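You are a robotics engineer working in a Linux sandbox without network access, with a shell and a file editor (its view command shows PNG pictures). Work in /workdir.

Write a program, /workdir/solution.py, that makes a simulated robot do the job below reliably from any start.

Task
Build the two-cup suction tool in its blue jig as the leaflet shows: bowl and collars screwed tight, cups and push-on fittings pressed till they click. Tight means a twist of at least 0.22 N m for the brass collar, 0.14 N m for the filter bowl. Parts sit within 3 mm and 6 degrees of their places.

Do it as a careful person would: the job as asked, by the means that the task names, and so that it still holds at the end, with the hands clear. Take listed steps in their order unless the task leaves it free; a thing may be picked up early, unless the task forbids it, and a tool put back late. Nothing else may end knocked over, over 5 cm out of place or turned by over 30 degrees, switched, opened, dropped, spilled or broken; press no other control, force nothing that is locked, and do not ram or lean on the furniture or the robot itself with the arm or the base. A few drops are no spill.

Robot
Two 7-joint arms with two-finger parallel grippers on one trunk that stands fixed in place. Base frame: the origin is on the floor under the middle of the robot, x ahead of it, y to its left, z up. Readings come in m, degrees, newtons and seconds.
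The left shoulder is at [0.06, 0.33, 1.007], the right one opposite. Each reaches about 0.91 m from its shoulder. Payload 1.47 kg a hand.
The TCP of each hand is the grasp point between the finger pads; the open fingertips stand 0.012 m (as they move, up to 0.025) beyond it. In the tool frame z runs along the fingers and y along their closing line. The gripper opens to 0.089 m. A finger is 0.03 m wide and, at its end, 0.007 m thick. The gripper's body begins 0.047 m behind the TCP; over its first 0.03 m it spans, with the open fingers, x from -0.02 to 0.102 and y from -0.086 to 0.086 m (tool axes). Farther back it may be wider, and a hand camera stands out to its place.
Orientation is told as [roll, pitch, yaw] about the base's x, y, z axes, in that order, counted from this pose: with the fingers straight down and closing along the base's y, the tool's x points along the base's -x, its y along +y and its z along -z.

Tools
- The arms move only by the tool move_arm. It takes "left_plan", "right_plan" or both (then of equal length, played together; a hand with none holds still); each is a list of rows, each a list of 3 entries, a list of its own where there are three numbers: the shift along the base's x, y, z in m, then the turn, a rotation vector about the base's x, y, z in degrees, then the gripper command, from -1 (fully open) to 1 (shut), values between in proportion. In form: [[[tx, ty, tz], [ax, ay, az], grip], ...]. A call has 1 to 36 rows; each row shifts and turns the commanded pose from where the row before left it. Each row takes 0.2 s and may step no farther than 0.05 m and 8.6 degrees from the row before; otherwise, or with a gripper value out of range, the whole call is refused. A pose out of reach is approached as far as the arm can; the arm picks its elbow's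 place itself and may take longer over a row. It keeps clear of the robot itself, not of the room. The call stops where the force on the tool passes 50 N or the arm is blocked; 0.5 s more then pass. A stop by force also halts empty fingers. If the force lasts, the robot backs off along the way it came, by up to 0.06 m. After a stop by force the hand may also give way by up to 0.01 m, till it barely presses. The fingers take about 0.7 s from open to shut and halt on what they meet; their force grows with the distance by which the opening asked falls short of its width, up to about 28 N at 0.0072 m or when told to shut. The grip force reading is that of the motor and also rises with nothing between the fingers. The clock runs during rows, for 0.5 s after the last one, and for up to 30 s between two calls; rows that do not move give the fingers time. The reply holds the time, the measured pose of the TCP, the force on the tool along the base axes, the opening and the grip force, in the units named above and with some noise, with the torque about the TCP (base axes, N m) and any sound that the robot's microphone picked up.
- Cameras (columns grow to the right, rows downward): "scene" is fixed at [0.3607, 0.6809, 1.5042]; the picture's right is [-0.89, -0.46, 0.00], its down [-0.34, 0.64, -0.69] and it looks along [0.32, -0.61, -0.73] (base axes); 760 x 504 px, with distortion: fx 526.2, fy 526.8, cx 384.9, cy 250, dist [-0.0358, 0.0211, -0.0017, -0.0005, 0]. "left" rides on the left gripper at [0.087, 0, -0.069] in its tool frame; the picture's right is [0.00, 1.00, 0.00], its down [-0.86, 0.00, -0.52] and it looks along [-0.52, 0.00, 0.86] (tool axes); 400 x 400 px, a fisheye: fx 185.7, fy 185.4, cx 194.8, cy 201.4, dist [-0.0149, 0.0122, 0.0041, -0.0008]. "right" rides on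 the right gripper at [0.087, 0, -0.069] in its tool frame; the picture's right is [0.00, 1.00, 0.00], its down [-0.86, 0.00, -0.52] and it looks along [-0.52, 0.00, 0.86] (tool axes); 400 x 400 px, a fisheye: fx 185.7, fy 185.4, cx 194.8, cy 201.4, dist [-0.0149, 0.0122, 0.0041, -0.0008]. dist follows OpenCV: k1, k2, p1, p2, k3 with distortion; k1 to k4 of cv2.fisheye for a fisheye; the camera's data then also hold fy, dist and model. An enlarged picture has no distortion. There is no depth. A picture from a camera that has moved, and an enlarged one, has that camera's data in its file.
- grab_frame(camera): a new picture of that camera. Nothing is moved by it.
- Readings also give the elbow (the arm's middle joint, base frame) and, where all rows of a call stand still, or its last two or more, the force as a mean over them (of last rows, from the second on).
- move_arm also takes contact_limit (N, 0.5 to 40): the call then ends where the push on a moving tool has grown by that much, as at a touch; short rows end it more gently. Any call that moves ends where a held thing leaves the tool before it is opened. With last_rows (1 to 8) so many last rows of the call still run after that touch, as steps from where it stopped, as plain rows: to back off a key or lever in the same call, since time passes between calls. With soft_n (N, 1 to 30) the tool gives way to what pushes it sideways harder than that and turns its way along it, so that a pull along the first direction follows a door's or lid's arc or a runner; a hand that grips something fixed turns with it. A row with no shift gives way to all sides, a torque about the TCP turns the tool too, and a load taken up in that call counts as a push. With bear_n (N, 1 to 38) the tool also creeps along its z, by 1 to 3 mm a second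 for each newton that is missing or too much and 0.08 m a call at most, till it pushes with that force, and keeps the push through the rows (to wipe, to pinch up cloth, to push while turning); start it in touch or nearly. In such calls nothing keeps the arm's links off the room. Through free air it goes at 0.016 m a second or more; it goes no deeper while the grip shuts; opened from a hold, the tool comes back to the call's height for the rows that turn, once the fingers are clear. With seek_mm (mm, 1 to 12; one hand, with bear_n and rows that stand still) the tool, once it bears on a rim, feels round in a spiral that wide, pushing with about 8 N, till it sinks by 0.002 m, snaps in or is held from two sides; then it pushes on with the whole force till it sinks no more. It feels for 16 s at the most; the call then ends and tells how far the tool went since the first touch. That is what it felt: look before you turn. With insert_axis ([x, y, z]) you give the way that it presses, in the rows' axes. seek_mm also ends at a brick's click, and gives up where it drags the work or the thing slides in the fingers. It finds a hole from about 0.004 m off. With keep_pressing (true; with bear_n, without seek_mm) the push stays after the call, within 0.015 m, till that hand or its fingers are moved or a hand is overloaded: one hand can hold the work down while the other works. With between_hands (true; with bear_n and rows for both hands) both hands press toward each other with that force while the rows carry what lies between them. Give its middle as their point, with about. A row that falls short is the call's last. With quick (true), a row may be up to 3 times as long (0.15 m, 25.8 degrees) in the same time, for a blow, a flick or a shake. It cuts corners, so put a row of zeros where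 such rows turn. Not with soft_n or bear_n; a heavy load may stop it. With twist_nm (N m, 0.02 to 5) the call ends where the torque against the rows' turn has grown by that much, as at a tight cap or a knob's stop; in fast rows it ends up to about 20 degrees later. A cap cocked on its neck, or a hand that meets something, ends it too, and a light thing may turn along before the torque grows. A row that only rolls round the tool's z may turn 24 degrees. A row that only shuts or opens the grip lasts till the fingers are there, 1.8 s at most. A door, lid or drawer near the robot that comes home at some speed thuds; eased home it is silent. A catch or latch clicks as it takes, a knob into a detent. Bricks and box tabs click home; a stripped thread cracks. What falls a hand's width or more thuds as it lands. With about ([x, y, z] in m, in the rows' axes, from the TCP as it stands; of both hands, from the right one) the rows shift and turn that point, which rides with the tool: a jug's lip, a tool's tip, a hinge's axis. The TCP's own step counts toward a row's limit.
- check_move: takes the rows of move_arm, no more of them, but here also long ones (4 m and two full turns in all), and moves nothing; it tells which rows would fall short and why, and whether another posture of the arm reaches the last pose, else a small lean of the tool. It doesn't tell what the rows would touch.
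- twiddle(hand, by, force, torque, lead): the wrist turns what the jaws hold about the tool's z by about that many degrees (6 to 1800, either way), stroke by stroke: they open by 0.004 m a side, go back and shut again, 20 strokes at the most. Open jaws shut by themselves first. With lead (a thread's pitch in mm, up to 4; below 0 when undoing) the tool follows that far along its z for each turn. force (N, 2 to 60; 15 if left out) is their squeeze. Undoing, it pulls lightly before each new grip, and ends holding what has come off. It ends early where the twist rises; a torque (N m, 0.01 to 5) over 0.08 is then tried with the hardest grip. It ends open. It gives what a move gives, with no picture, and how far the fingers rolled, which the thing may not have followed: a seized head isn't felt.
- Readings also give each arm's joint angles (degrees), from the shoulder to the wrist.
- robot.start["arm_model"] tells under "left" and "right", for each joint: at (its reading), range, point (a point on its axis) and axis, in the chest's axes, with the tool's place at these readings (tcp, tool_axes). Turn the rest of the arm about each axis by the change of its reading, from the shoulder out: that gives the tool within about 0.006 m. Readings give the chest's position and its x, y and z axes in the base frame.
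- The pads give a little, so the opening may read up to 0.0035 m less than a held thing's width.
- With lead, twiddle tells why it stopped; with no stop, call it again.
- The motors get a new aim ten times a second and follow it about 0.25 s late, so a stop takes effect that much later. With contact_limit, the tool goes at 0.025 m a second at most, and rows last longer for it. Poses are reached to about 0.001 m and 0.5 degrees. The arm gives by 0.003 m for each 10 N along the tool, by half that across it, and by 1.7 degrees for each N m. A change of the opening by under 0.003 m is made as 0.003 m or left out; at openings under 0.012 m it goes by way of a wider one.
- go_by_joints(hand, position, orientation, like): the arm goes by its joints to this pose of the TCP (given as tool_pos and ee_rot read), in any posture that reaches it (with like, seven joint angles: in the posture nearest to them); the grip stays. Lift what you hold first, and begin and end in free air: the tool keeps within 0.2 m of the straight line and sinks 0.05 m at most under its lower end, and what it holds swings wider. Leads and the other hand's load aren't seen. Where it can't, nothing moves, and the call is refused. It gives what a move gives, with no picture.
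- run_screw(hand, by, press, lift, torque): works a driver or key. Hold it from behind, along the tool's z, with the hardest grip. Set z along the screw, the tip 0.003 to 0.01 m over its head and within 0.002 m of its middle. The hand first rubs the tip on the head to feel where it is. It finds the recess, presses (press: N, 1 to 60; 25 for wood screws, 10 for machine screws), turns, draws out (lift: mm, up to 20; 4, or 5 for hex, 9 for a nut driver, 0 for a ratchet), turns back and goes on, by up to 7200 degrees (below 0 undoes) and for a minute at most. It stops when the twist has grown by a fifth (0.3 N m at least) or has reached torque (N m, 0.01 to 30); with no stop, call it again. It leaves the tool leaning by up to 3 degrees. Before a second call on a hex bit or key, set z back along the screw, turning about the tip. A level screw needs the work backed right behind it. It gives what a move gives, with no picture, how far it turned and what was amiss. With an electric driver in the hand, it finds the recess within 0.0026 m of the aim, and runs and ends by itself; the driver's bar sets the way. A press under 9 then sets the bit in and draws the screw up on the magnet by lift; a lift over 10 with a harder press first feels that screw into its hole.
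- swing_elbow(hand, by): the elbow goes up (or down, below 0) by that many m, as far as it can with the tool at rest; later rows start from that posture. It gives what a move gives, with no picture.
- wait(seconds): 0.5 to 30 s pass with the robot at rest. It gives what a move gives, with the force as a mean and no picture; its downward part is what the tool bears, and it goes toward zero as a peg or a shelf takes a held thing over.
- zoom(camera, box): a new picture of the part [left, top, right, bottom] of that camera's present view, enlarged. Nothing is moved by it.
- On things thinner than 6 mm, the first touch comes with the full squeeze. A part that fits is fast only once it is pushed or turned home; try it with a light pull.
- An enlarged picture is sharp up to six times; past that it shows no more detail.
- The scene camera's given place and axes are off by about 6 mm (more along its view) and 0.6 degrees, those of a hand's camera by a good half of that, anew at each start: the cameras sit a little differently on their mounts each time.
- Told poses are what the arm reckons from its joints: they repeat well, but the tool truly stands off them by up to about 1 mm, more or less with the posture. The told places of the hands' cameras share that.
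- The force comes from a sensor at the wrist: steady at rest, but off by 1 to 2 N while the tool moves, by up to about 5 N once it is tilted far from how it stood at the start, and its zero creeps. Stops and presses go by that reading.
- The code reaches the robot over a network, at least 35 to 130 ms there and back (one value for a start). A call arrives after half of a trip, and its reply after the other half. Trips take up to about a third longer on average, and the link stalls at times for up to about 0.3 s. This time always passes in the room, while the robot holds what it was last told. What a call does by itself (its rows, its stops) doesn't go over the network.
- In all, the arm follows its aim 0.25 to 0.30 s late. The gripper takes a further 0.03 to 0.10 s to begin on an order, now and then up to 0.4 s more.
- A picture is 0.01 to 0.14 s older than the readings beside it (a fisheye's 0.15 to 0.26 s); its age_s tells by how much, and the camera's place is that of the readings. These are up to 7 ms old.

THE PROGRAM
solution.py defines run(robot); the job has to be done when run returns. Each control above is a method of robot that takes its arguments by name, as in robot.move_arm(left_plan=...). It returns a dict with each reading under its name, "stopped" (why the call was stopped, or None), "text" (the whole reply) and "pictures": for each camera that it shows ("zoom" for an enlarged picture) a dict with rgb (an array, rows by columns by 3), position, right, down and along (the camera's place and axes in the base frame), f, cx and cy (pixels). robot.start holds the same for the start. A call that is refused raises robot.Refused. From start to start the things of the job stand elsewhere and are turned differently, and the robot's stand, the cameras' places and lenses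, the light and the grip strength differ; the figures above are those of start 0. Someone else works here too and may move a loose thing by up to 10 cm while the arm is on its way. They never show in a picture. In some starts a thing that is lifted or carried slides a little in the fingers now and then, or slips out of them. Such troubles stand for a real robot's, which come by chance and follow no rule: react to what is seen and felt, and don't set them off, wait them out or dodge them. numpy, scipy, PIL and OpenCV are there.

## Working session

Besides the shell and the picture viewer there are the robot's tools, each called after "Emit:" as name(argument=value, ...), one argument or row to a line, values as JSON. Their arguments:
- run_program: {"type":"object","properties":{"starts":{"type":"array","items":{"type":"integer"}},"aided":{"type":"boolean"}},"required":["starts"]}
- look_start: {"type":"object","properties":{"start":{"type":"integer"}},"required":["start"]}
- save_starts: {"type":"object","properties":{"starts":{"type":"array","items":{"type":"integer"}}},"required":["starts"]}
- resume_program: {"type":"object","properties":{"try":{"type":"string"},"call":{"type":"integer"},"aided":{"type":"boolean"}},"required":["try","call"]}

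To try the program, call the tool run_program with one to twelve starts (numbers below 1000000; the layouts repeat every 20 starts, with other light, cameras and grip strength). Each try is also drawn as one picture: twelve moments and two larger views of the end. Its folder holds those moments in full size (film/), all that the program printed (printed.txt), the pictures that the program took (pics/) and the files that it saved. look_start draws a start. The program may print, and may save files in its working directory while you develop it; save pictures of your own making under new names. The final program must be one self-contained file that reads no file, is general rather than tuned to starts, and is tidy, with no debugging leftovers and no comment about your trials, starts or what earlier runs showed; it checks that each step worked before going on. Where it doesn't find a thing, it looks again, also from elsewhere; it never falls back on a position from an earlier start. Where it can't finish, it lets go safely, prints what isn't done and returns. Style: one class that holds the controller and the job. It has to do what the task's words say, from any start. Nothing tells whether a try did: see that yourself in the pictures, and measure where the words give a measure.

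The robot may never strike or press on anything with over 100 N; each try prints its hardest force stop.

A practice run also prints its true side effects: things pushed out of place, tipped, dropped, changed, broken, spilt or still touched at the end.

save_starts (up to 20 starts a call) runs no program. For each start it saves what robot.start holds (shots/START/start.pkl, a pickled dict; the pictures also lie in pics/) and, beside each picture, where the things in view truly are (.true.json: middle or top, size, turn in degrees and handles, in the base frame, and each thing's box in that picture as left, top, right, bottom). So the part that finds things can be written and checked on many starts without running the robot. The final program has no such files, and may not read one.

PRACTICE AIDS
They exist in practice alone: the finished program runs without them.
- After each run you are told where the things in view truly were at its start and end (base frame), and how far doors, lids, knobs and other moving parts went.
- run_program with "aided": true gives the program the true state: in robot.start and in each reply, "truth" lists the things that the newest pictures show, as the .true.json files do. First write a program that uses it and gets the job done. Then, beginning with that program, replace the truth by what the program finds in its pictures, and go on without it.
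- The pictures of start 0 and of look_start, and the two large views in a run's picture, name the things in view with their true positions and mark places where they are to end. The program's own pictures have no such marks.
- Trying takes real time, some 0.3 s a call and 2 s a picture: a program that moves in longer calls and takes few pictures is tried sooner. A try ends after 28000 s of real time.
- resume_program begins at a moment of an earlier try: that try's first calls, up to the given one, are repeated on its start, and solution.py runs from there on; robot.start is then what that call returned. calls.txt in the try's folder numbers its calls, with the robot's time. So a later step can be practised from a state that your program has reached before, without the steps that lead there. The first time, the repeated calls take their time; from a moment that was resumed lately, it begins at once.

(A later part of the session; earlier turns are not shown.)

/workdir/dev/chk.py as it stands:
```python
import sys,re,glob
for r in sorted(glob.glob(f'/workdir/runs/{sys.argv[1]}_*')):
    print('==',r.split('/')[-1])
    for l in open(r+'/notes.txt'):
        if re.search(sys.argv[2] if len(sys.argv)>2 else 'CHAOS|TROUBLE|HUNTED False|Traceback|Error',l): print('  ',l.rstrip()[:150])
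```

Emit:
run_program(
  starts=[100,101,102,103,104,105,106,107,108,109,110,111],
  aided=true,
)

```text
start 100: the program ran to its end; ended at 1448 s after 840 calls; force stops 0; side effects: none; picture: runs/057_start100/film.png
truly, at the start (base frame, m): guide bush middle [0.741, 0.364, 0.748], turned -86.0 degrees; stem spring middle [0.615, 0.33, 0.752], turned -62.0 degrees; stem sleeve middle [0.571, 0.147, 0.753], turned 82.0 degrees; guide bush middle [0.58, -0.223, 0.748], turned 138.0 degrees; stem spring middle [0.527, 0.132, 0.752], turned -135.0 degrees; stem sleeve middle [0.79, 0.084, 0.753], turned -176.0 degrees; filter element middle [0.705, 0.412, 0.755], turned 67.0 degrees; brass collar middle [0.748, 0.302, 0.746], turned -94.0 degrees; bellows cup middle [0.577, 0.233, 0.752], turned 13.0 degrees; brass collar middle [0.777, -0.122, 0.746], turned -43.0 degrees; bellows cup middle [0.68, -0.283, 0.752], turned -157.0 degrees; filter bowl middle [0.584, -0.12, 0.757], turned -148.0 degrees; vacuum sensor middle [0.552, 0.386, 0.752], turned -148.0 degrees; vacuum ejector middle [0.521, 0.006, 0.753], turned 47.0 degrees; bronze silencer middle [0.766, -0.062, 0.749], turned -165.0 degrees
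truly, at the end (base frame, m): guide bush middle [0.68, 0.215, 0.814], turned -85.0 degrees; stem spring middle [0.68, 0.215, 0.834], turned -63.0 degrees; stem sleeve middle [0.68, 0.215, 0.859], turned 82.0 degrees; guide bush middle [0.679, -0.035, 0.814], turned 139.0 degrees; stem spring middle [0.679, -0.035, 0.834], turned -142.0 degrees; stem sleeve middle [0.679, -0.035, 0.859], turned -176.0 degrees; filter element middle [0.68, 0.15, 0.83], turned 36.0 degrees; brass collar middle [0.68, 0.215, 0.878], turned -101.0 degrees; bellows cup middle [0.68, 0.215, 0.897], turned 12.0 degrees; brass collar middle [0.68, -0.035, 0.878], turned -53.0 degrees; bellows cup middle [0.68, -0.035, 0.897], turned -143.0 degrees; filter bowl middle [0.68, 0.15, 0.83], turned 51.0 degrees; vacuum sensor middle [0.68, 0.09, 0.824], turned 76.0 degrees; vacuum ejector middle [0.68, 0.03, 0.824], turned -90.0 degrees; bronze silencer middle [0.68, 0.03, 0.846], turned -59.0 degrees
The suction tool is built.

start 101: the program ran to its end; ended at 2511 s after 1419 calls; force stops 0; side effects: suction sleeve on the floor; picture: runs/057_start101/film.png
truly, at the start (base frame, m): guide bush middle [0.543, 0.132, 0.748], turned 31.0 degrees; stem spring middle [0.469, 0.242, 0.752], turned -93.0 degrees; stem sleeve middle [0.545, 0.048, 0.753], turned -41.0 degrees; guide bush middle [0.498, -0.098, 0.748], turned -116.0 degrees; stem spring middle [0.763, -0.048, 0.752], turned 107.0 degrees; stem sleeve middle [0.573, -0.122, 0.753], turned 101.0 degrees; filter element middle [0.65, 0.344, 0.755], turned -97.0 degrees; brass collar middle [0.771, 0.442, 0.746], turned -144.0 degrees; bellows cup middle [0.577, 0.441, 0.752], turned -58.0 degrees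; brass collar middle [0.571, -0.054, 0.746], turned -42.0 degrees; bellows cup middle [0.718, -0.194, 0.752], turned 146.0 degrees; filter bowl middle [0.767, 0.128, 0.757], turned -62.0 degrees; vacuum sensor middle [0.645, -0.163, 0.752], turned 15.0 degrees; vacuum ejector middle [0.525, 0.303, 0.753], turned -67.0 degrees; bronze silencer middle [0.77, 0.197, 0.749], turned 46.0 degrees
truly, at the end (base frame, m): guide bush middle [0.68, 0.266, 0.814], turned 29.0 degrees; stem spring middle [0.68, 0.265, 0.834], turned -89.0 degrees; stem sleeve middle [0.229, 0.348, 0.013], turned 49.0 degrees; guide bush middle [0.68, 0.016, 0.814], turned -115.0 degrees; stem spring middle [0.68, 0.016, 0.834], turned 107.0 degrees; stem sleeve middle [0.679, 0.016, 0.859], turned 102.0 degrees; filter element middle [0.68, 0.201, 0.83], turned -113.0 degrees; brass collar middle [0.771, 0.442, 0.746], turned -144.0 degrees; bellows cup middle [0.577, 0.441, 0.752], turned -58.0 degrees; brass collar middle [0.571, -0.054, 0.746], turned -42.0 degrees; bellows cup middle [0.718, -0.194, 0.752], turned 146.0 degrees; filter bowl middle [0.68, 0.201, 0.83], turned 154.0 degrees; vacuum sensor middle [0.68, 0.141, 0.824], turned -177.0 degrees; vacuum ejector middle [0.68, 0.081, 0.824], turned 90.0 degrees; bronze silencer middle [0.68, 0.081, 0.846], turned -62.0 degrees
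Giving up: no loose sleeve is to be seen. Not done: sleeve, collar, collar, cup, cup, the check of the whole.

start 102: the program ran to its end; ended at 1544 s after 982 calls; force stops 0; side effects: none; picture: runs/057_start102/film.png
truly, at the start (base frame, m): guide bush middle [0.638, 0.445, 0.748], turned -87.0 degrees; stem spring middle [0.55, 0.32, 0.752], turned 62.0 degrees; stem sleeve middle [0.723, 0.432, 0.753], turned -174.0 degrees; guide bush middle [0.57, -0.148, 0.748], turned 36.0 degrees; stem spring middle [0.571, 0.16, 0.752], turned -35.0 degrees; stem sleeve middle [0.809, -0.052, 0.753], turned -137.0 degrees; filter element middle [0.616, 0.265, 0.755], turned -177.0 degrees; brass collar middle [0.676, 0.253, 0.746], turned -146.0 degrees; bellows cup middle [0.641, 0.37, 0.752], turned -135.0 degrees; brass collar middle [0.619, 0.104, 0.746], turned -71.0 degrees; bellows cup middle [0.654, -0.094, 0.752], turned 50.0 degrees; filter bowl middle [0.859, 0.288, 0.757], turned -49.0 degrees; vacuum sensor middle [0.689, 0.15, 0.752], turned -126.0 degrees; vacuum ejector middle [0.751, -0.121, 0.753], turned -83.0 degrees; bronze silencer middle [0.677, 0.081, 0.749], turned 101.0 degrees
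truly, at the end (base frame, m): guide bush middle [0.78, 0.266, 0.814], turned -92.0 degrees; stem spring middle [0.78, 0.266, 0.834], turned 63.0 degrees; stem sleeve middle [0.78, 0.266, 0.859], turned -174.0 degrees; guide bush middle [0.78, 0.016, 0.814], turned 65.0 degrees; stem spring middle [0.78, 0.016, 0.834], turned -49.0 degrees; stem sleeve middle [0.78, 0.016, 0.859], turned -167.0 degrees; filter element middle [0.78, 0.201, 0.83], turned -161.0 degrees; brass collar middle [0.78, 0.265, 0.878], turned -156.0 degrees; bellows cup middle [0.78, 0.265, 0.897], turned -134.0 degrees; brass collar middle [0.78, 0.015, 0.878], turned -84.0 degrees; bellows cup middle [0.78, 0.015, 0.897], turned 46.0 degrees; filter bowl middle [0.78, 0.2, 0.83], turned -153.0 degrees; vacuum sensor middle [0.78, 0.14, 0.824], turned 105.0 degrees; vacuum ejector middle [0.78, 0.08, 0.824], turned 90.0 degrees; bronze silencer middle [0.78, 0.08, 0.846], turned -137.0 degrees
The suction tool is built.

start 103: the program ran to its end; ended at 1478 s after 862 calls; force stops 0; side effects: none; picture: runs/057_start103/film.png
truly, at the start (base frame, m): guide bush middle [0.576, 0.466, 0.748], turned -135.0 degrees; stem spring middle [0.492, -0.004, 0.752], turned 158.0 degrees; stem sleeve middle [0.456, 0.081, 0.753], turned 1.0 degrees; guide bush middle [0.555, -0.028, 0.748], turned -85.0 degrees; stem spring middle [0.645, -0.215, 0.752], turned -120.0 degrees; stem sleeve middle [0.543, 0.058, 0.753], turned -10.0 degrees; filter element middle [0.664, 0.564, 0.755], turned -77.0 degrees; brass collar middle [0.548, 0.124, 0.746], turned 49.0 degrees; bellows cup middle [0.708, 0.389, 0.752], turned -82.0 degrees; brass collar middle [0.58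, -0.365, 0.746], turned -175.0 degrees; bellows cup middle [0.469, -0.1, 0.752], turned -21.0 degrees; filter bowl middle [0.585, -0.165, 0.757], turned -148.0 degrees; vacuum sensor middle [0.428, 0.267, 0.752], turned -111.0 degrees; vacuum ejector middle [0.652, -0.153, 0.753], turned -108.0 degrees; bronze silencer middle [0.64, -0.262, 0.749], turned -82.0 degrees; tool bar middle [0.63, 0.09, 0.825], turned -90.0 degrees
truly, at the end (base frame, m): guide bush middle [0.63, 0.215, 0.814], turned -134.0 degrees; stem spring middle [0.631, 0.215, 0.834], turned 159.0 degrees; stem sleeve middle [0.63, 0.215, 0.859], turned 1.0 degrees; guide bush middle [0.629, -0.035, 0.814], turned -86.0 degrees; stem spring middle [0.629, -0.035, 0.834], turned -122.0 degrees; stem sleeve middle [0.63, -0.035, 0.859], turned -10.0 degrees; filter element middle [0.63, 0.15, 0.83], turned -77.0 degrees; brass collar middle [0.63, 0.215, 0.878], turned 57.0 degrees; bellows cup middle [0.63, 0.215, 0.897], turned -82.0 degrees; brass collar middle [0.63, -0.035, 0.878], turned 173.0 degrees; bellows cup middle [0.63, -0.035, 0.897], turned -10.0 degrees; filter bowl middle [0.63, 0.15, 0.83], turned 84.0 degrees; vacuum sensor middle [0.63, 0.09, 0.824], turned 150.0 degrees; vacuum ejector middle [0.63, 0.03, 0.824], turned 90.0 degrees; bronze silencer middle [0.63, 0.03, 0.846], turned 91.0 degrees
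The suction tool is built.

start 104: the program ran to its end; ended at 1636 s after 989 calls; force stops 0; side effects: none; picture: runs/057_start104/film.png
truly, at the start (base frame, m): guide bush middle [0.543, 0.186, 0.748], turned -25.0 degrees; stem spring middle [0.529, -0.027, 0.752], turned -34.0 degrees; stem sleeve middle [0.778, 0.137, 0.753], turned -3.0 degrees; guide bush middle [0.584, -0.032, 0.748], turned -171.0 degrees; stem spring middle [0.586, -0.315, 0.752], turned 97.0 degrees; stem sleeve middle [0.515, -0.24, 0.753], turned -41.0 degrees; filter element middle [0.564, 0.133, 0.755], turned -13.0 degrees; brass collar middle [0.594, 0.352, 0.746], turned 127.0 degrees; bellows cup middle [0.662, 0.473, 0.752], turned -31.0 degrees; brass collar middle [0.657, -0.341, 0.746], turned -42.0 degrees; bellows cup middle [0.489, -0.36, 0.752], turned 64.0 degrees; filter bowl middle [0.52, 0.355, 0.757], turned 118.0 degrees; vacuum sensor middle [0.783, -0.053, 0.752], turned 80.0 degrees; vacuum ejector middle [0.698, -0.189, 0.753], turned -117.0 degrees; bronze silencer middle [0.565, -0.173, 0.749], turned 166.0 degrees
truly, at the end (base frame, m): guide bush middle [0.68, 0.165, 0.814], turned -30.0 degrees; stem spring middle [0.681, 0.165, 0.834], turned -33.0 degrees; stem sleeve middle [0.68, 0.165, 0.859], turned -3.0 degrees; guide bush middle [0.68, -0.085, 0.814], turned 149.0 degrees; stem spring middle [0.681, -0.085, 0.834], turned 106.0 degrees; stem sleeve middle [0.681, -0.085, 0.859], turned -40.0 degrees; filter element middle [0.681, 0.1, 0.83], turned -14.0 degrees; brass collar middle [0.68, 0.165, 0.878], turned 119.0 degrees; bellows cup middle [0.68, 0.165, 0.897], turned -29.0 degrees; brass collar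 middle [0.68, -0.085, 0.878], turned -53.0 degrees; bellows cup middle [0.68, -0.085, 0.897], turned 60.0 degrees; filter bowl middle [0.68, 0.1, 0.83], turned -132.0 degrees; vacuum sensor middle [0.68, 0.04, 0.824], turned 150.0 degrees; vacuum ejector middle [0.68, -0.02, 0.824], turned 90.0 degrees; bronze silencer middle [0.68, -0.02, 0.846], turned -62.0 degrees
The suction tool is built.

start 105: the program ran to its end; ended at 1402 s after 848 calls; force stops 0; side effects: none; picture: runs/057_start105/film.png
truly, at the start (base frame, m): guide bush middle [0.826, 0.32, 0.748], turned 10.0 degrees; stem spring middle [0.447, 0.238, 0.752], turned 0.0 degrees; stem sleeve middle [0.651, 0.425, 0.753], turned -67.0 degrees; guide bush middle [0.474, -0.18, 0.748], turned 83.0 degrees; stem spring middle [0.565, -0.003, 0.752], turned 62.0 degrees; stem sleeve middle [0.742, -0.369, 0.753], turned -83.0 degrees; filter element middle [0.551, 0.392, 0.755], turned -24.0 degrees; brass collar middle [0.506, 0.251, 0.746], turned -6.0 degrees; bellows cup middle [0.499, 0.164, 0.752], turned -179.0 degrees; brass collar middle [0.553, -0.225, 0.746], turned 122.0 degrees; bellows cup middle [0.661, -0.214, 0.752], turned -172.0 degrees; filter bowl middle [0.521, -0.089, 0.757], turned -66.0 degrees; vacuum sensor middle [0.58, 0.119, 0.752], turned -155.0 degrees; vacuum ejector middle [0.582, 0.059, 0.753], turned -111.0 degrees; bronze silencer middle [0.554, -0.317, 0.749], turned -51.0 degrees; tool bar middle [0.68, 0.04, 0.825], turned -90.0 degrees
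truly, at the end (base frame, m): guide bush middle [0.681, 0.166, 0.814], turned -5.0 degrees; stem spring middle [0.68, 0.165, 0.834], turned -1.0 degrees; stem sleeve middle [0.68, 0.166, 0.859], turned -67.0 degrees; guide bush middle [0.68, -0.085, 0.814], turned 85.0 degrees; stem spring middle [0.68, -0.084, 0.834], turned 105.0 degrees; stem sleeve middle [0.68, -0.085, 0.859], turned -83.0 degrees; filter element middle [0.68, 0.101, 0.83], turned -26.0 degrees; brass collar middle [0.68, 0.165, 0.878], turned -19.0 degrees; bellows cup middle [0.68, 0.165, 0.897], turned 169.0 degrees; brass collar middle [0.68, -0.085, 0.878], turned 113.0 degrees; bellows cup middle [0.68, -0.085, 0.897], turned -166.0 degrees; filter bowl middle [0.68, 0.1, 0.83], turned 83.0 degrees; vacuum sensor middle [0.68, 0.04, 0.824], turned 49.0 degrees; vacuum ejector middle [0.68, -0.02, 0.824], turned -90.0 degrees; bronze silencer middle [0.68, -0.02, 0.846], turned 105.0 degrees
The suction tool is built.

start 106: the program ran to its end; ended at 1431 s after 885 calls; force stops 0; side effects: none; picture: runs/057_start106/film.png
truly, at the start (base frame, m): guide bush middle [0.511, 0.413, 0.748], turned -141.0 degrees; stem spring middle [0.44, -0.041, 0.752], turned -51.0 degrees; stem sleeve middle [0.512, 0.055, 0.753], turned -176.0 degrees; guide bush middle [0.629, -0.221, 0.748], turned 162.0 degrees; stem spring middle [0.521, -0.29, 0.752], turned -85.0 degrees; stem sleeve middle [0.753, -0.351, 0.753], turned 54.0 degrees; filter element middle [0.477, 0.151, 0.755], turned -109.0 degrees; brass collar middle [0.727, 0.097, 0.746], turned 143.0 degrees; bellows cup middle [0.601, 0.292, 0.752], turned -29.0 degrees; brass collar middle [0.456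, -0.3, 0.746], turned 179.0 degrees; bellows cup middle [0.53, -0.231, 0.752], turned -2.0 degrees; filter bowl middle [0.554, -0.154, 0.757], turned 155.0 degrees; vacuum sensor middle [0.426, 0.242, 0.752], turned -109.0 degrees; vacuum ejector middle [0.721, -0.033, 0.753], turned 129.0 degrees; bronze silencer middle [0.398, -0.073, 0.749], turned -91.0 degrees; tool bar middle [0.63, -0.01, 0.825], turned -90.0 degrees
truly, at the end (base frame, m): guide bush middle [0.63, 0.115, 0.814], turned -144.0 degrees; stem spring middle [0.631, 0.116, 0.834], turned -48.0 degrees; stem sleeve middle [0.631, 0.115, 0.859], turned -177.0 degrees; guide bush middle [0.63, -0.135, 0.814], turned 161.0 degrees; stem spring middle [0.63, -0.135, 0.834], turned -85.0 degrees; stem sleeve middle [0.63, -0.134, 0.859], turned 53.0 degrees; filter element middle [0.631, 0.05, 0.83], turned -107.0 degrees; brass collar middle [0.63, 0.115, 0.878], turned 135.0 degrees; bellows cup middle [0.63, 0.115, 0.897], turned -29.0 degrees; brass collar middle [0.63, -0.135, 0.878], turned 172.0 degrees; bellows cup middle [0.63, -0.135, 0.897], turned 0.0 degrees; filter bowl middle [0.63, 0.05, 0.83], turned 111.0 degrees; vacuum sensor middle [0.63, -0.01, 0.824], turned 104.0 degrees; vacuum ejector middle [0.63, -0.07, 0.824], turned -90.0 degrees; bronze silencer middle [0.63, -0.07, 0.846], turned 134.0 degrees
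The suction tool is built.

start 107: the program ran to its end; ended at 1487 s after 894 calls; force stops 0; side effects: none; picture: runs/057_start107/film.png
truly, at the start (base frame, m): guide bush middle [0.504, -0.08, 0.748], turned 132.0 degrees; stem spring middle [0.471, 0.135, 0.752], turned 125.0 degrees; stem sleeve middle [0.564, 0.382, 0.753], turned 99.0 degrees; guide bush middle [0.477, 0.046, 0.748], turned -50.0 degrees; stem spring middle [0.804, -0.041, 0.752], turned -174.0 degrees; stem sleeve middle [0.616, -0.128, 0.753], turned 56.0 degrees; filter element middle [0.602, 0.248, 0.755], turned -137.0 degrees; brass collar middle [0.787, 0.228, 0.746], turned -177.0 degrees; bellows cup middle [0.763, 0.315, 0.752], turned 113.0 degrees; brass collar middle [0.535, -0.267, 0.746], turned 134.0 degrees; bellows cup middle [0.72, -0.31, 0.752], turned 130.0 degrees; filter bowl middle [0.661, 0.382, 0.757], turned -18.0 degrees; vacuum sensor middle [0.482, 0.319, 0.752], turned 79.0 degrees; vacuum ejector middle [0.555, 0.119, 0.753], turned -137.0 degrees; bronze silencer middle [0.686, 0.279, 0.749], turned -109.0 degrees; tool bar middle [0.68, 0.09, 0.825], turned -90.0 degrees
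truly, at the end (base frame, m): guide bush middle [0.68, -0.035, 0.814], turned 136.0 degrees; stem spring middle [0.681, 0.215, 0.834], turned 123.0 degrees; stem sleeve middle [0.68, 0.215, 0.859], turned 99.0 degrees; guide bush middle [0.68, 0.215, 0.814], turned -42.0 degrees; stem spring middle [0.68, -0.035, 0.834], turned -177.0 degrees; stem sleeve middle [0.68, -0.035, 0.859], turned 55.0 degrees; filter element middle [0.68, 0.15, 0.83], turned -90.0 degrees; brass collar middle [0.68, 0.215, 0.878], turned 138.0 degrees; bellows cup middle [0.68, 0.215, 0.897], turned 112.0 degrees; brass collar middle [0.68, -0.035, 0.878], turned 117.0 degrees; bellows cup middle [0.68, -0.035, 0.897], turned 153.0 degrees; filter bowl middle [0.68, 0.15, 0.83], turned 37.0 degrees; vacuum sensor middle [0.68, 0.09, 0.824], turned -93.0 degrees; vacuum ejector middle [0.68, 0.03, 0.824], turned 90.0 degrees; bronze silencer middle [0.68, 0.03, 0.846], turned 70.0 degrees
The suction tool is built.

start 108: the program ran to its end; ended at 233 s after 150 calls; force stops 0; side effects: suction bowl is still touched; picture: runs/057_start108/film.png
truly, at the start (base frame, m): guide bush middle [0.505, 0.391, 0.748], turned 67.0 degrees; stem spring middle [0.548, -0.001, 0.752], turned -72.0 degrees; stem sleeve middle [0.469, 0.019, 0.753], turned -13.0 degrees; guide bush middle [0.586, -0.312, 0.748], turned 91.0 degrees; stem spring middle [0.547, -0.118, 0.752], turned -146.0 degrees; stem sleeve middle [0.511, -0.163, 0.753], turned 62.0 degrees; filter element middle [0.827, 0.262, 0.755], turned 152.0 degrees; brass collar middle [0.575, 0.416, 0.746], turned -75.0 degrees; bellows cup middle [0.525, 0.193, 0.752], turned 150.0 degrees; brass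 collar middle [0.771, -0.28, 0.746], turned 103.0 degrees; bellows cup middle [0.725, -0.38, 0.752], turned 135.0 degrees; filter bowl middle [0.774, -0.017, 0.757], turned -40.0 degrees; vacuum sensor middle [0.588, -0.183, 0.752], turned -115.0 degrees; vacuum ejector middle [0.523, -0.299, 0.753], turned 172.0 degrees; bronze silencer middle [0.591, -0.239, 0.749], turned 79.0 degrees; tool bar middle [0.68, -0.01, 0.825], turned -90.0 degrees
truly, at the end (base frame, m): guide bush middle [0.505, 0.391, 0.748], turned 67.0 degrees; stem spring middle [0.548, -0.001, 0.752], turned -72.0 degrees; stem sleeve middle [0.469, 0.019, 0.753], turned -13.0 degrees; guide bush middle [0.586, -0.312, 0.748], turned 91.0 degrees; stem spring middle [0.547, -0.118, 0.752], turned -146.0 degrees; filter element middle [0.68, 0.05, 0.83], turned 167.0 degrees; brass collar middle [0.575, 0.416, 0.746], turned -75.0 degrees; bellows cup middle [0.525, 0.193, 0.752], turned 150.0 degrees; brass collar middle [0.771, -0.28, 0.746], turned 103.0 degrees; bellows cup middle [0.725, -0.38, 0.752], turned 135.0 degrees; filter bowl middle [0.576, -0.052, 0.779], turned 122.0 degrees; vacuum sensor middle [0.588, -0.183, 0.752], turned -115.0 degrees; vacuum ejector middle [0.523, -0.299, 0.753], turned 172.0 degrees; bronze silencer middle [0.591, -0.239, 0.749], turned 79.0 degrees; tool bar middle [0.68, -0.01, 0.825], turned -90.0 degrees; suction tool leaflet middle [0.981, -0.002, 0.873], turned -109.0 degrees
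While withdrawing: the right arm has no clear way.
While withdrawing: the right arm has no clear way.
While withdrawing: the right arm has no clear way.
Giving up: the right arm has no clear way. Not done: bowl, sensor, ejector, silencer, bush, bush, spring, spring, sleeve, sleeve, collar, collar, cup, cup, the check of the whole.

start 109: the program ran to its end; ended at 1347 s after 853 calls; force stops 1, the hardest at 50 N; side effects: none; picture: runs/057_start109/film.png
truly, at the start (base frame, m): guide bush middle [0.7, 0.288, 0.748], turned 64.0 degrees; stem spring middle [0.657, 0.475, 0.752], turned 89.0 degrees; stem sleeve middle [0.794, 0.214, 0.753], turned 121.0 degrees; guide bush middle [0.761, -0.255, 0.748], turned -165.0 degrees; stem spring middle [0.516, -0.271, 0.752], turned -77.0 degrees; stem sleeve middle [0.589, -0.058, 0.753], turned -85.0 degrees; filter element middle [0.563, 0.22, 0.755], turned 52.0 degrees; brass collar middle [0.594, 0.133, 0.746], turned -112.0 degrees; bellows cup middle [0.496, 0.19, 0.752], turned -56.0 degrees; brass collar middle [0.615, -0.217, 0.746], turned 8.0 degrees; bellows cup middle [0.64, -0.301, 0.752], turned -94.0 degrees; filter bowl middle [0.565, 0.327, 0.757], turned -108.0 degrees; vacuum sensor middle [0.801, 0.016, 0.752], turned 63.0 degrees; vacuum ejector middle [0.525, 0.05, 0.753], turned 84.0 degrees; bronze silencer middle [0.559, -0.141, 0.749], turned 75.0 degrees; tool bar middle [0.68, 0.04, 0.825], turned -90.0 degrees
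truly, at the end (base frame, m): guide bush middle [0.68, 0.164, 0.814], turned 64.0 degrees; stem spring middle [0.681, 0.164, 0.834], turned 88.0 degrees; stem sleeve middle [0.681, 0.165, 0.859], turned 121.0 degrees; guide bush middle [0.68, -0.085, 0.814], turned -165.0 degrees; stem spring middle [0.68, -0.086, 0.834], turned -77.0 degrees; stem sleeve middle [0.68, -0.085, 0.859], turned -77.0 degrees; filter element middle [0.68, 0.1, 0.83], turned 51.0 degrees; brass collar middle [0.68, 0.165, 0.878], turned -121.0 degrees; bellows cup middle [0.68, 0.165, 0.897], turned -62.0 degrees; brass collar middle [0.68, -0.085, 0.878], turned -2.0 degrees; bellows cup middle [0.68, -0.085, 0.897], turned -88.0 degrees; filter bowl middle [0.68, 0.1, 0.83], turned 83.0 degrees; vacuum sensor middle [0.68, 0.04, 0.824], turned 50.0 degrees; vacuum ejector middle [0.68, -0.02, 0.824], turned -90.0 degrees; bronze silencer middle [0.68, -0.02, 0.846], turned -149.0 degrees
The suction tool is built.

start 110: the program ran to its end; ended at 1416 s after 863 calls; force stops 0; side effects: none; picture: runs/057_start110/film.png
truly, at the start (base frame, m): guide bush middle [0.477, 0.441, 0.748], turned 143.0 degrees; stem spring middle [0.679, 0.522, 0.752], turned 108.0 degrees; stem sleeve middle [0.624, 0.292, 0.753], turned 35.0 degrees; guide bush middle [0.484, -0.317, 0.748], turned -96.0 degrees; stem spring middle [0.679, -0.17, 0.752], turned 167.0 degrees; stem sleeve middle [0.762, -0.096, 0.753], turned -65.0 degrees; filter element middle [0.449, 0.048, 0.755], turned 65.0 degrees; brass collar middle [0.547, 0.11, 0.746], turned -180.0 degrees; bellows cup middle [0.714, 0.323, 0.752], turned -81.0 degrees; brass collar middle [0.566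, -0.167, 0.746], turned 27.0 degrees; bellows cup middle [0.676, -0.285, 0.752], turned 111.0 degrees; filter bowl middle [0.501, 0.262, 0.757], turned -5.0 degrees; vacuum sensor middle [0.577, -0.266, 0.752], turned 166.0 degrees; vacuum ejector middle [0.543, 0.34, 0.753], turned 159.0 degrees; bronze silencer middle [0.515, -0.254, 0.749], turned -18.0 degrees; tool bar middle [0.68, 0.09, 0.825], turned -90.0 degrees
truly, at the end (base frame, m): guide bush middle [0.681, 0.215, 0.814], turned 144.0 degrees; stem spring middle [0.68, 0.215, 0.834], turned 109.0 degrees; stem sleeve middle [0.68, 0.215, 0.859], turned 34.0 degrees; guide bush middle [0.68, -0.035, 0.814], turned -102.0 degrees; stem spring middle [0.681, -0.035, 0.834], turned 167.0 degrees; stem sleeve middle [0.68, -0.035, 0.859], turned -66.0 degrees; filter element middle [0.68, 0.15, 0.83], turned 67.0 degrees; brass collar middle [0.68, 0.215, 0.878], turned 171.0 degrees; bellows cup middle [0.68, 0.215, 0.897], turned -78.0 degrees; brass collar middle [0.68, -0.035, 0.878], turned 19.0 degrees; bellows cup middle [0.68, -0.035, 0.897], turned 124.0 degrees; filter bowl middle [0.68, 0.15, 0.83], turned 112.0 degrees; vacuum sensor middle [0.68, 0.09, 0.824], turned -121.0 degrees; vacuum ejector middle [0.68, 0.03, 0.824], turned -90.0 degrees; bronze silencer middle [0.68, 0.03, 0.846], turned 45.0 degrees
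The suction tool is built.

start 111: the program ran to its end; ended at 1519 s after 893 calls; force stops 0; side effects: none; picture: runs/057_start111/film.png
truly, at the start (base frame, m): guide bush middle [0.589, 0.539, 0.748], turned -170.0 degrees; stem spring middle [0.537, 0.358, 0.752], turned -35.0 degrees; stem sleeve middle [0.607, 0.437, 0.753], turned -6.0 degrees; guide bush middle [0.565, -0.137, 0.748], turned 80.0 degrees; stem spring middle [0.467, -0.051, 0.752], turned -164.0 degrees; stem sleeve middle [0.734, -0.236, 0.753], turned -164.0 degrees; filter element middle [0.5, 0.115, 0.755], turned -11.0 degrees; brass collar middle [0.512, 0.498, 0.746], turned -88.0 degrees; bellows cup middle [0.783, 0.418, 0.752], turned 105.0 degrees; brass collar middle [0.489, 0.059, 0.746], turned 105.0 degrees; bellows cup middle [0.733, -0.079, 0.752], turned 131.0 degrees; filter bowl middle [0.549, -0.079, 0.757], turned 25.0 degrees; vacuum sensor middle [0.799, 0.192, 0.752], turned -57.0 degrees; vacuum ejector middle [0.607, -0.188, 0.753], turned 98.0 degrees; bronze silencer middle [0.595, 0.094, 0.749], turned 21.0 degrees; tool bar middle [0.68, 0.14, 0.825], turned -90.0 degrees
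truly, at the end (base frame, m): guide bush middle [0.68, 0.266, 0.814], turned -172.0 degrees; stem spring middle [0.68, 0.266, 0.834], turned -36.0 degrees; stem sleeve middle [0.68, 0.266, 0.859], turned -8.0 degrees; guide bush middle [0.68, 0.016, 0.814], turned 74.0 degrees; stem spring middle [0.68, 0.016, 0.834], turned -163.0 degrees; stem sleeve middle [0.68, 0.016, 0.859], turned -165.0 degrees; filter element middle [0.68, 0.201, 0.83], turned -11.0 degrees; brass collar middle [0.68, 0.266, 0.878], turned -98.0 degrees; bellows cup middle [0.68, 0.266, 0.897], turned 105.0 degrees; brass collar middle [0.68, 0.016, 0.878], turned 97.0 degrees; bellows cup middle [0.68, 0.016, 0.897], turned 135.0 degrees; filter bowl middle [0.68, 0.201, 0.83], turned -122.0 degrees; vacuum sensor middle [0.68, 0.141, 0.824], turned 116.0 degrees; vacuum ejector middle [0.68, 0.081, 0.824], turned -90.0 degrees; bronze silencer middle [0.68, 0.081, 0.846], turned -72.0 degrees
The suction tool is built.
```

```bash
cd /workdir; ls runs | tail -30; python3 dev/chk.py 057 "did not click|STOP|TROUBLE" | cut -c1-260 | head -80
```

```text
048_start81
048_start83
048_start85
048_start86
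048_start88
048_start89
048_start90
048_start92
048_start95
048_start97
049_start83
050_start97
051_start85
052_start83
053_start83
054_start83
055_start83
056_start83
057_start100
057_start101
057_start102
057_start103
057_start104
057_start105
057_start106
057_start107
057_start108
057_start109
057_start110
057_start111
== 057_start100
   462 757 STOP stopped in row 15 (right hand): the held thing left the tool; the commanded pose is now the measured one
   462 761 TROUBLE the right arm was stopped on its way: stopped in row 15 (right hand): the held thing left the tool; the commanded pose is now the meas
   787 1376 STOP stopped in row 2 (left hand): the held thing left the tool; the commanded pose is now the measured one
== 057_start101
   585 947 STOP stopped in row 16 (left hand): the held thing left the tool; the commanded pose is now the measured one
   585 951 TROUBLE the left arm was stopped on its way: stopped in row 16 (left hand): the held thing left the tool; the commanded pose is now the measur
   796 1336 TROUBLE no loose sleeve is to be seen
   899 1530 TROUBLE no loose sleeve is to be seen
   1003 1728 TROUBLE no loose sleeve is to be seen
   1106 1924 TROUBLE no loose sleeve is to be seen
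   1210 2118 TROUBLE no loose sleeve is to be seen
   1313 2310 TROUBLE no loose sleeve is to be seen
   1417 2503 TROUBLE no loose sleeve is to be seen
== 057_start102
   930 1480 STOP stopped in row 7 (left hand): the arm was blocked; the commanded pose is now the measured one
   931 1483 STOP stopped in row 1 (left hand): the held thing left the tool; the commanded pose is now the measured one
== 057_start103
   123 199 TROUBLE the fingers did not close on the bowl
   855 1467 STOP stopped in row 3 (left hand): the held thing left the tool; the commanded pose is now the measured one
== 057_start104
   235 386 STOP stopped in row 10 (left hand): the held thing left the tool; the commanded pose is now the measured one
   235 388 TROUBLE the left arm was stopped on its way: stopped in row 10 (left hand): the held thing left the tool; the commanded pose is now the measur
   403 623 STOP stopped in row 3 (left hand): the held thing left the tool; the commanded pose is now the measured one
   403 624 TROUBLE the left hand was stopped as it rose: stopped in row 3 (left hand): the held thing left the tool; the commanded pose is now the measur
   474 723 STOP stopped in row 6 (right hand): the held thing left the tool; the commanded pose is now the measured one
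   474 725 TROUBLE the right arm was stopped on its way: stopped in row 6 (right hand): the held thing left the tool; the commanded pose is now the measu
== 057_start105
   228 393 TROUBLE the fingers did not close on the sensor
   788 1327 STOP stopped in row 3 (right hand): the held thing left the tool; the commanded pose is now the measured one
   842 1392 STOP stopped in row 3 (left hand): the held thing left the tool; the commanded pose is now the measured one
== 057_start106
== 057_start107
   108 167 STOP stopped in row 35 (left hand): the held thing left the tool; the commanded pose is now the measured one
   108 174 TROUBLE the left arm was stopped on its way: stopped in row 35 (left hand): the held thing left the tool; the commanded pose is now the measur
   140 231 TROUBLE the right arm has no clear way
   841 1418 STOP stopped in row 3 (left hand): the held thing left the tool; the commanded pose is now the measured one
== 057_start108
   150 233 TROUBLE the right arm has no clear way
   150 233 TROUBLE the right arm has no clear way
   150 233 TROUBLE the right arm has no clear way
   150 233 TROUBLE the right arm has no clear way
   150 233 TROUBLE the right arm has no clear way
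   150 233 TROUBLE the right arm has no clear way
   150 233 TROUBLE the right arm has no clear way
   150 233 TROUBLE the right arm has no clear way
== 057_start109
   271 418 STOP stopped in row 16 (left hand): the held thing left the tool; the commanded pose is now the measured one
   271 422 TROUBLE the left arm was stopped on its way: stopped in row 16 (left hand): the held thing left the tool; the commanded pose is now the measur
   822 1312 STOP stopped in row 5 (right hand): the force on the tool passed its limit at 50 N (the readings are from after the stop); the commanded pose
   823 1315 TROUBLE the cup did not click
   847 1336 STOP stopped in row 3 (right hand): the held thing left the tool; the commanded pose is now the measured one
== 057_start110
   814 1352 STOP stopped in row 3 (left hand): the held thing left the tool; the commanded pose is now the measured one
== 057_start111
   843 1450 STOP stopped in row 3 (right hand): the held thing left the tool; the commanded pose is now the measured one
```

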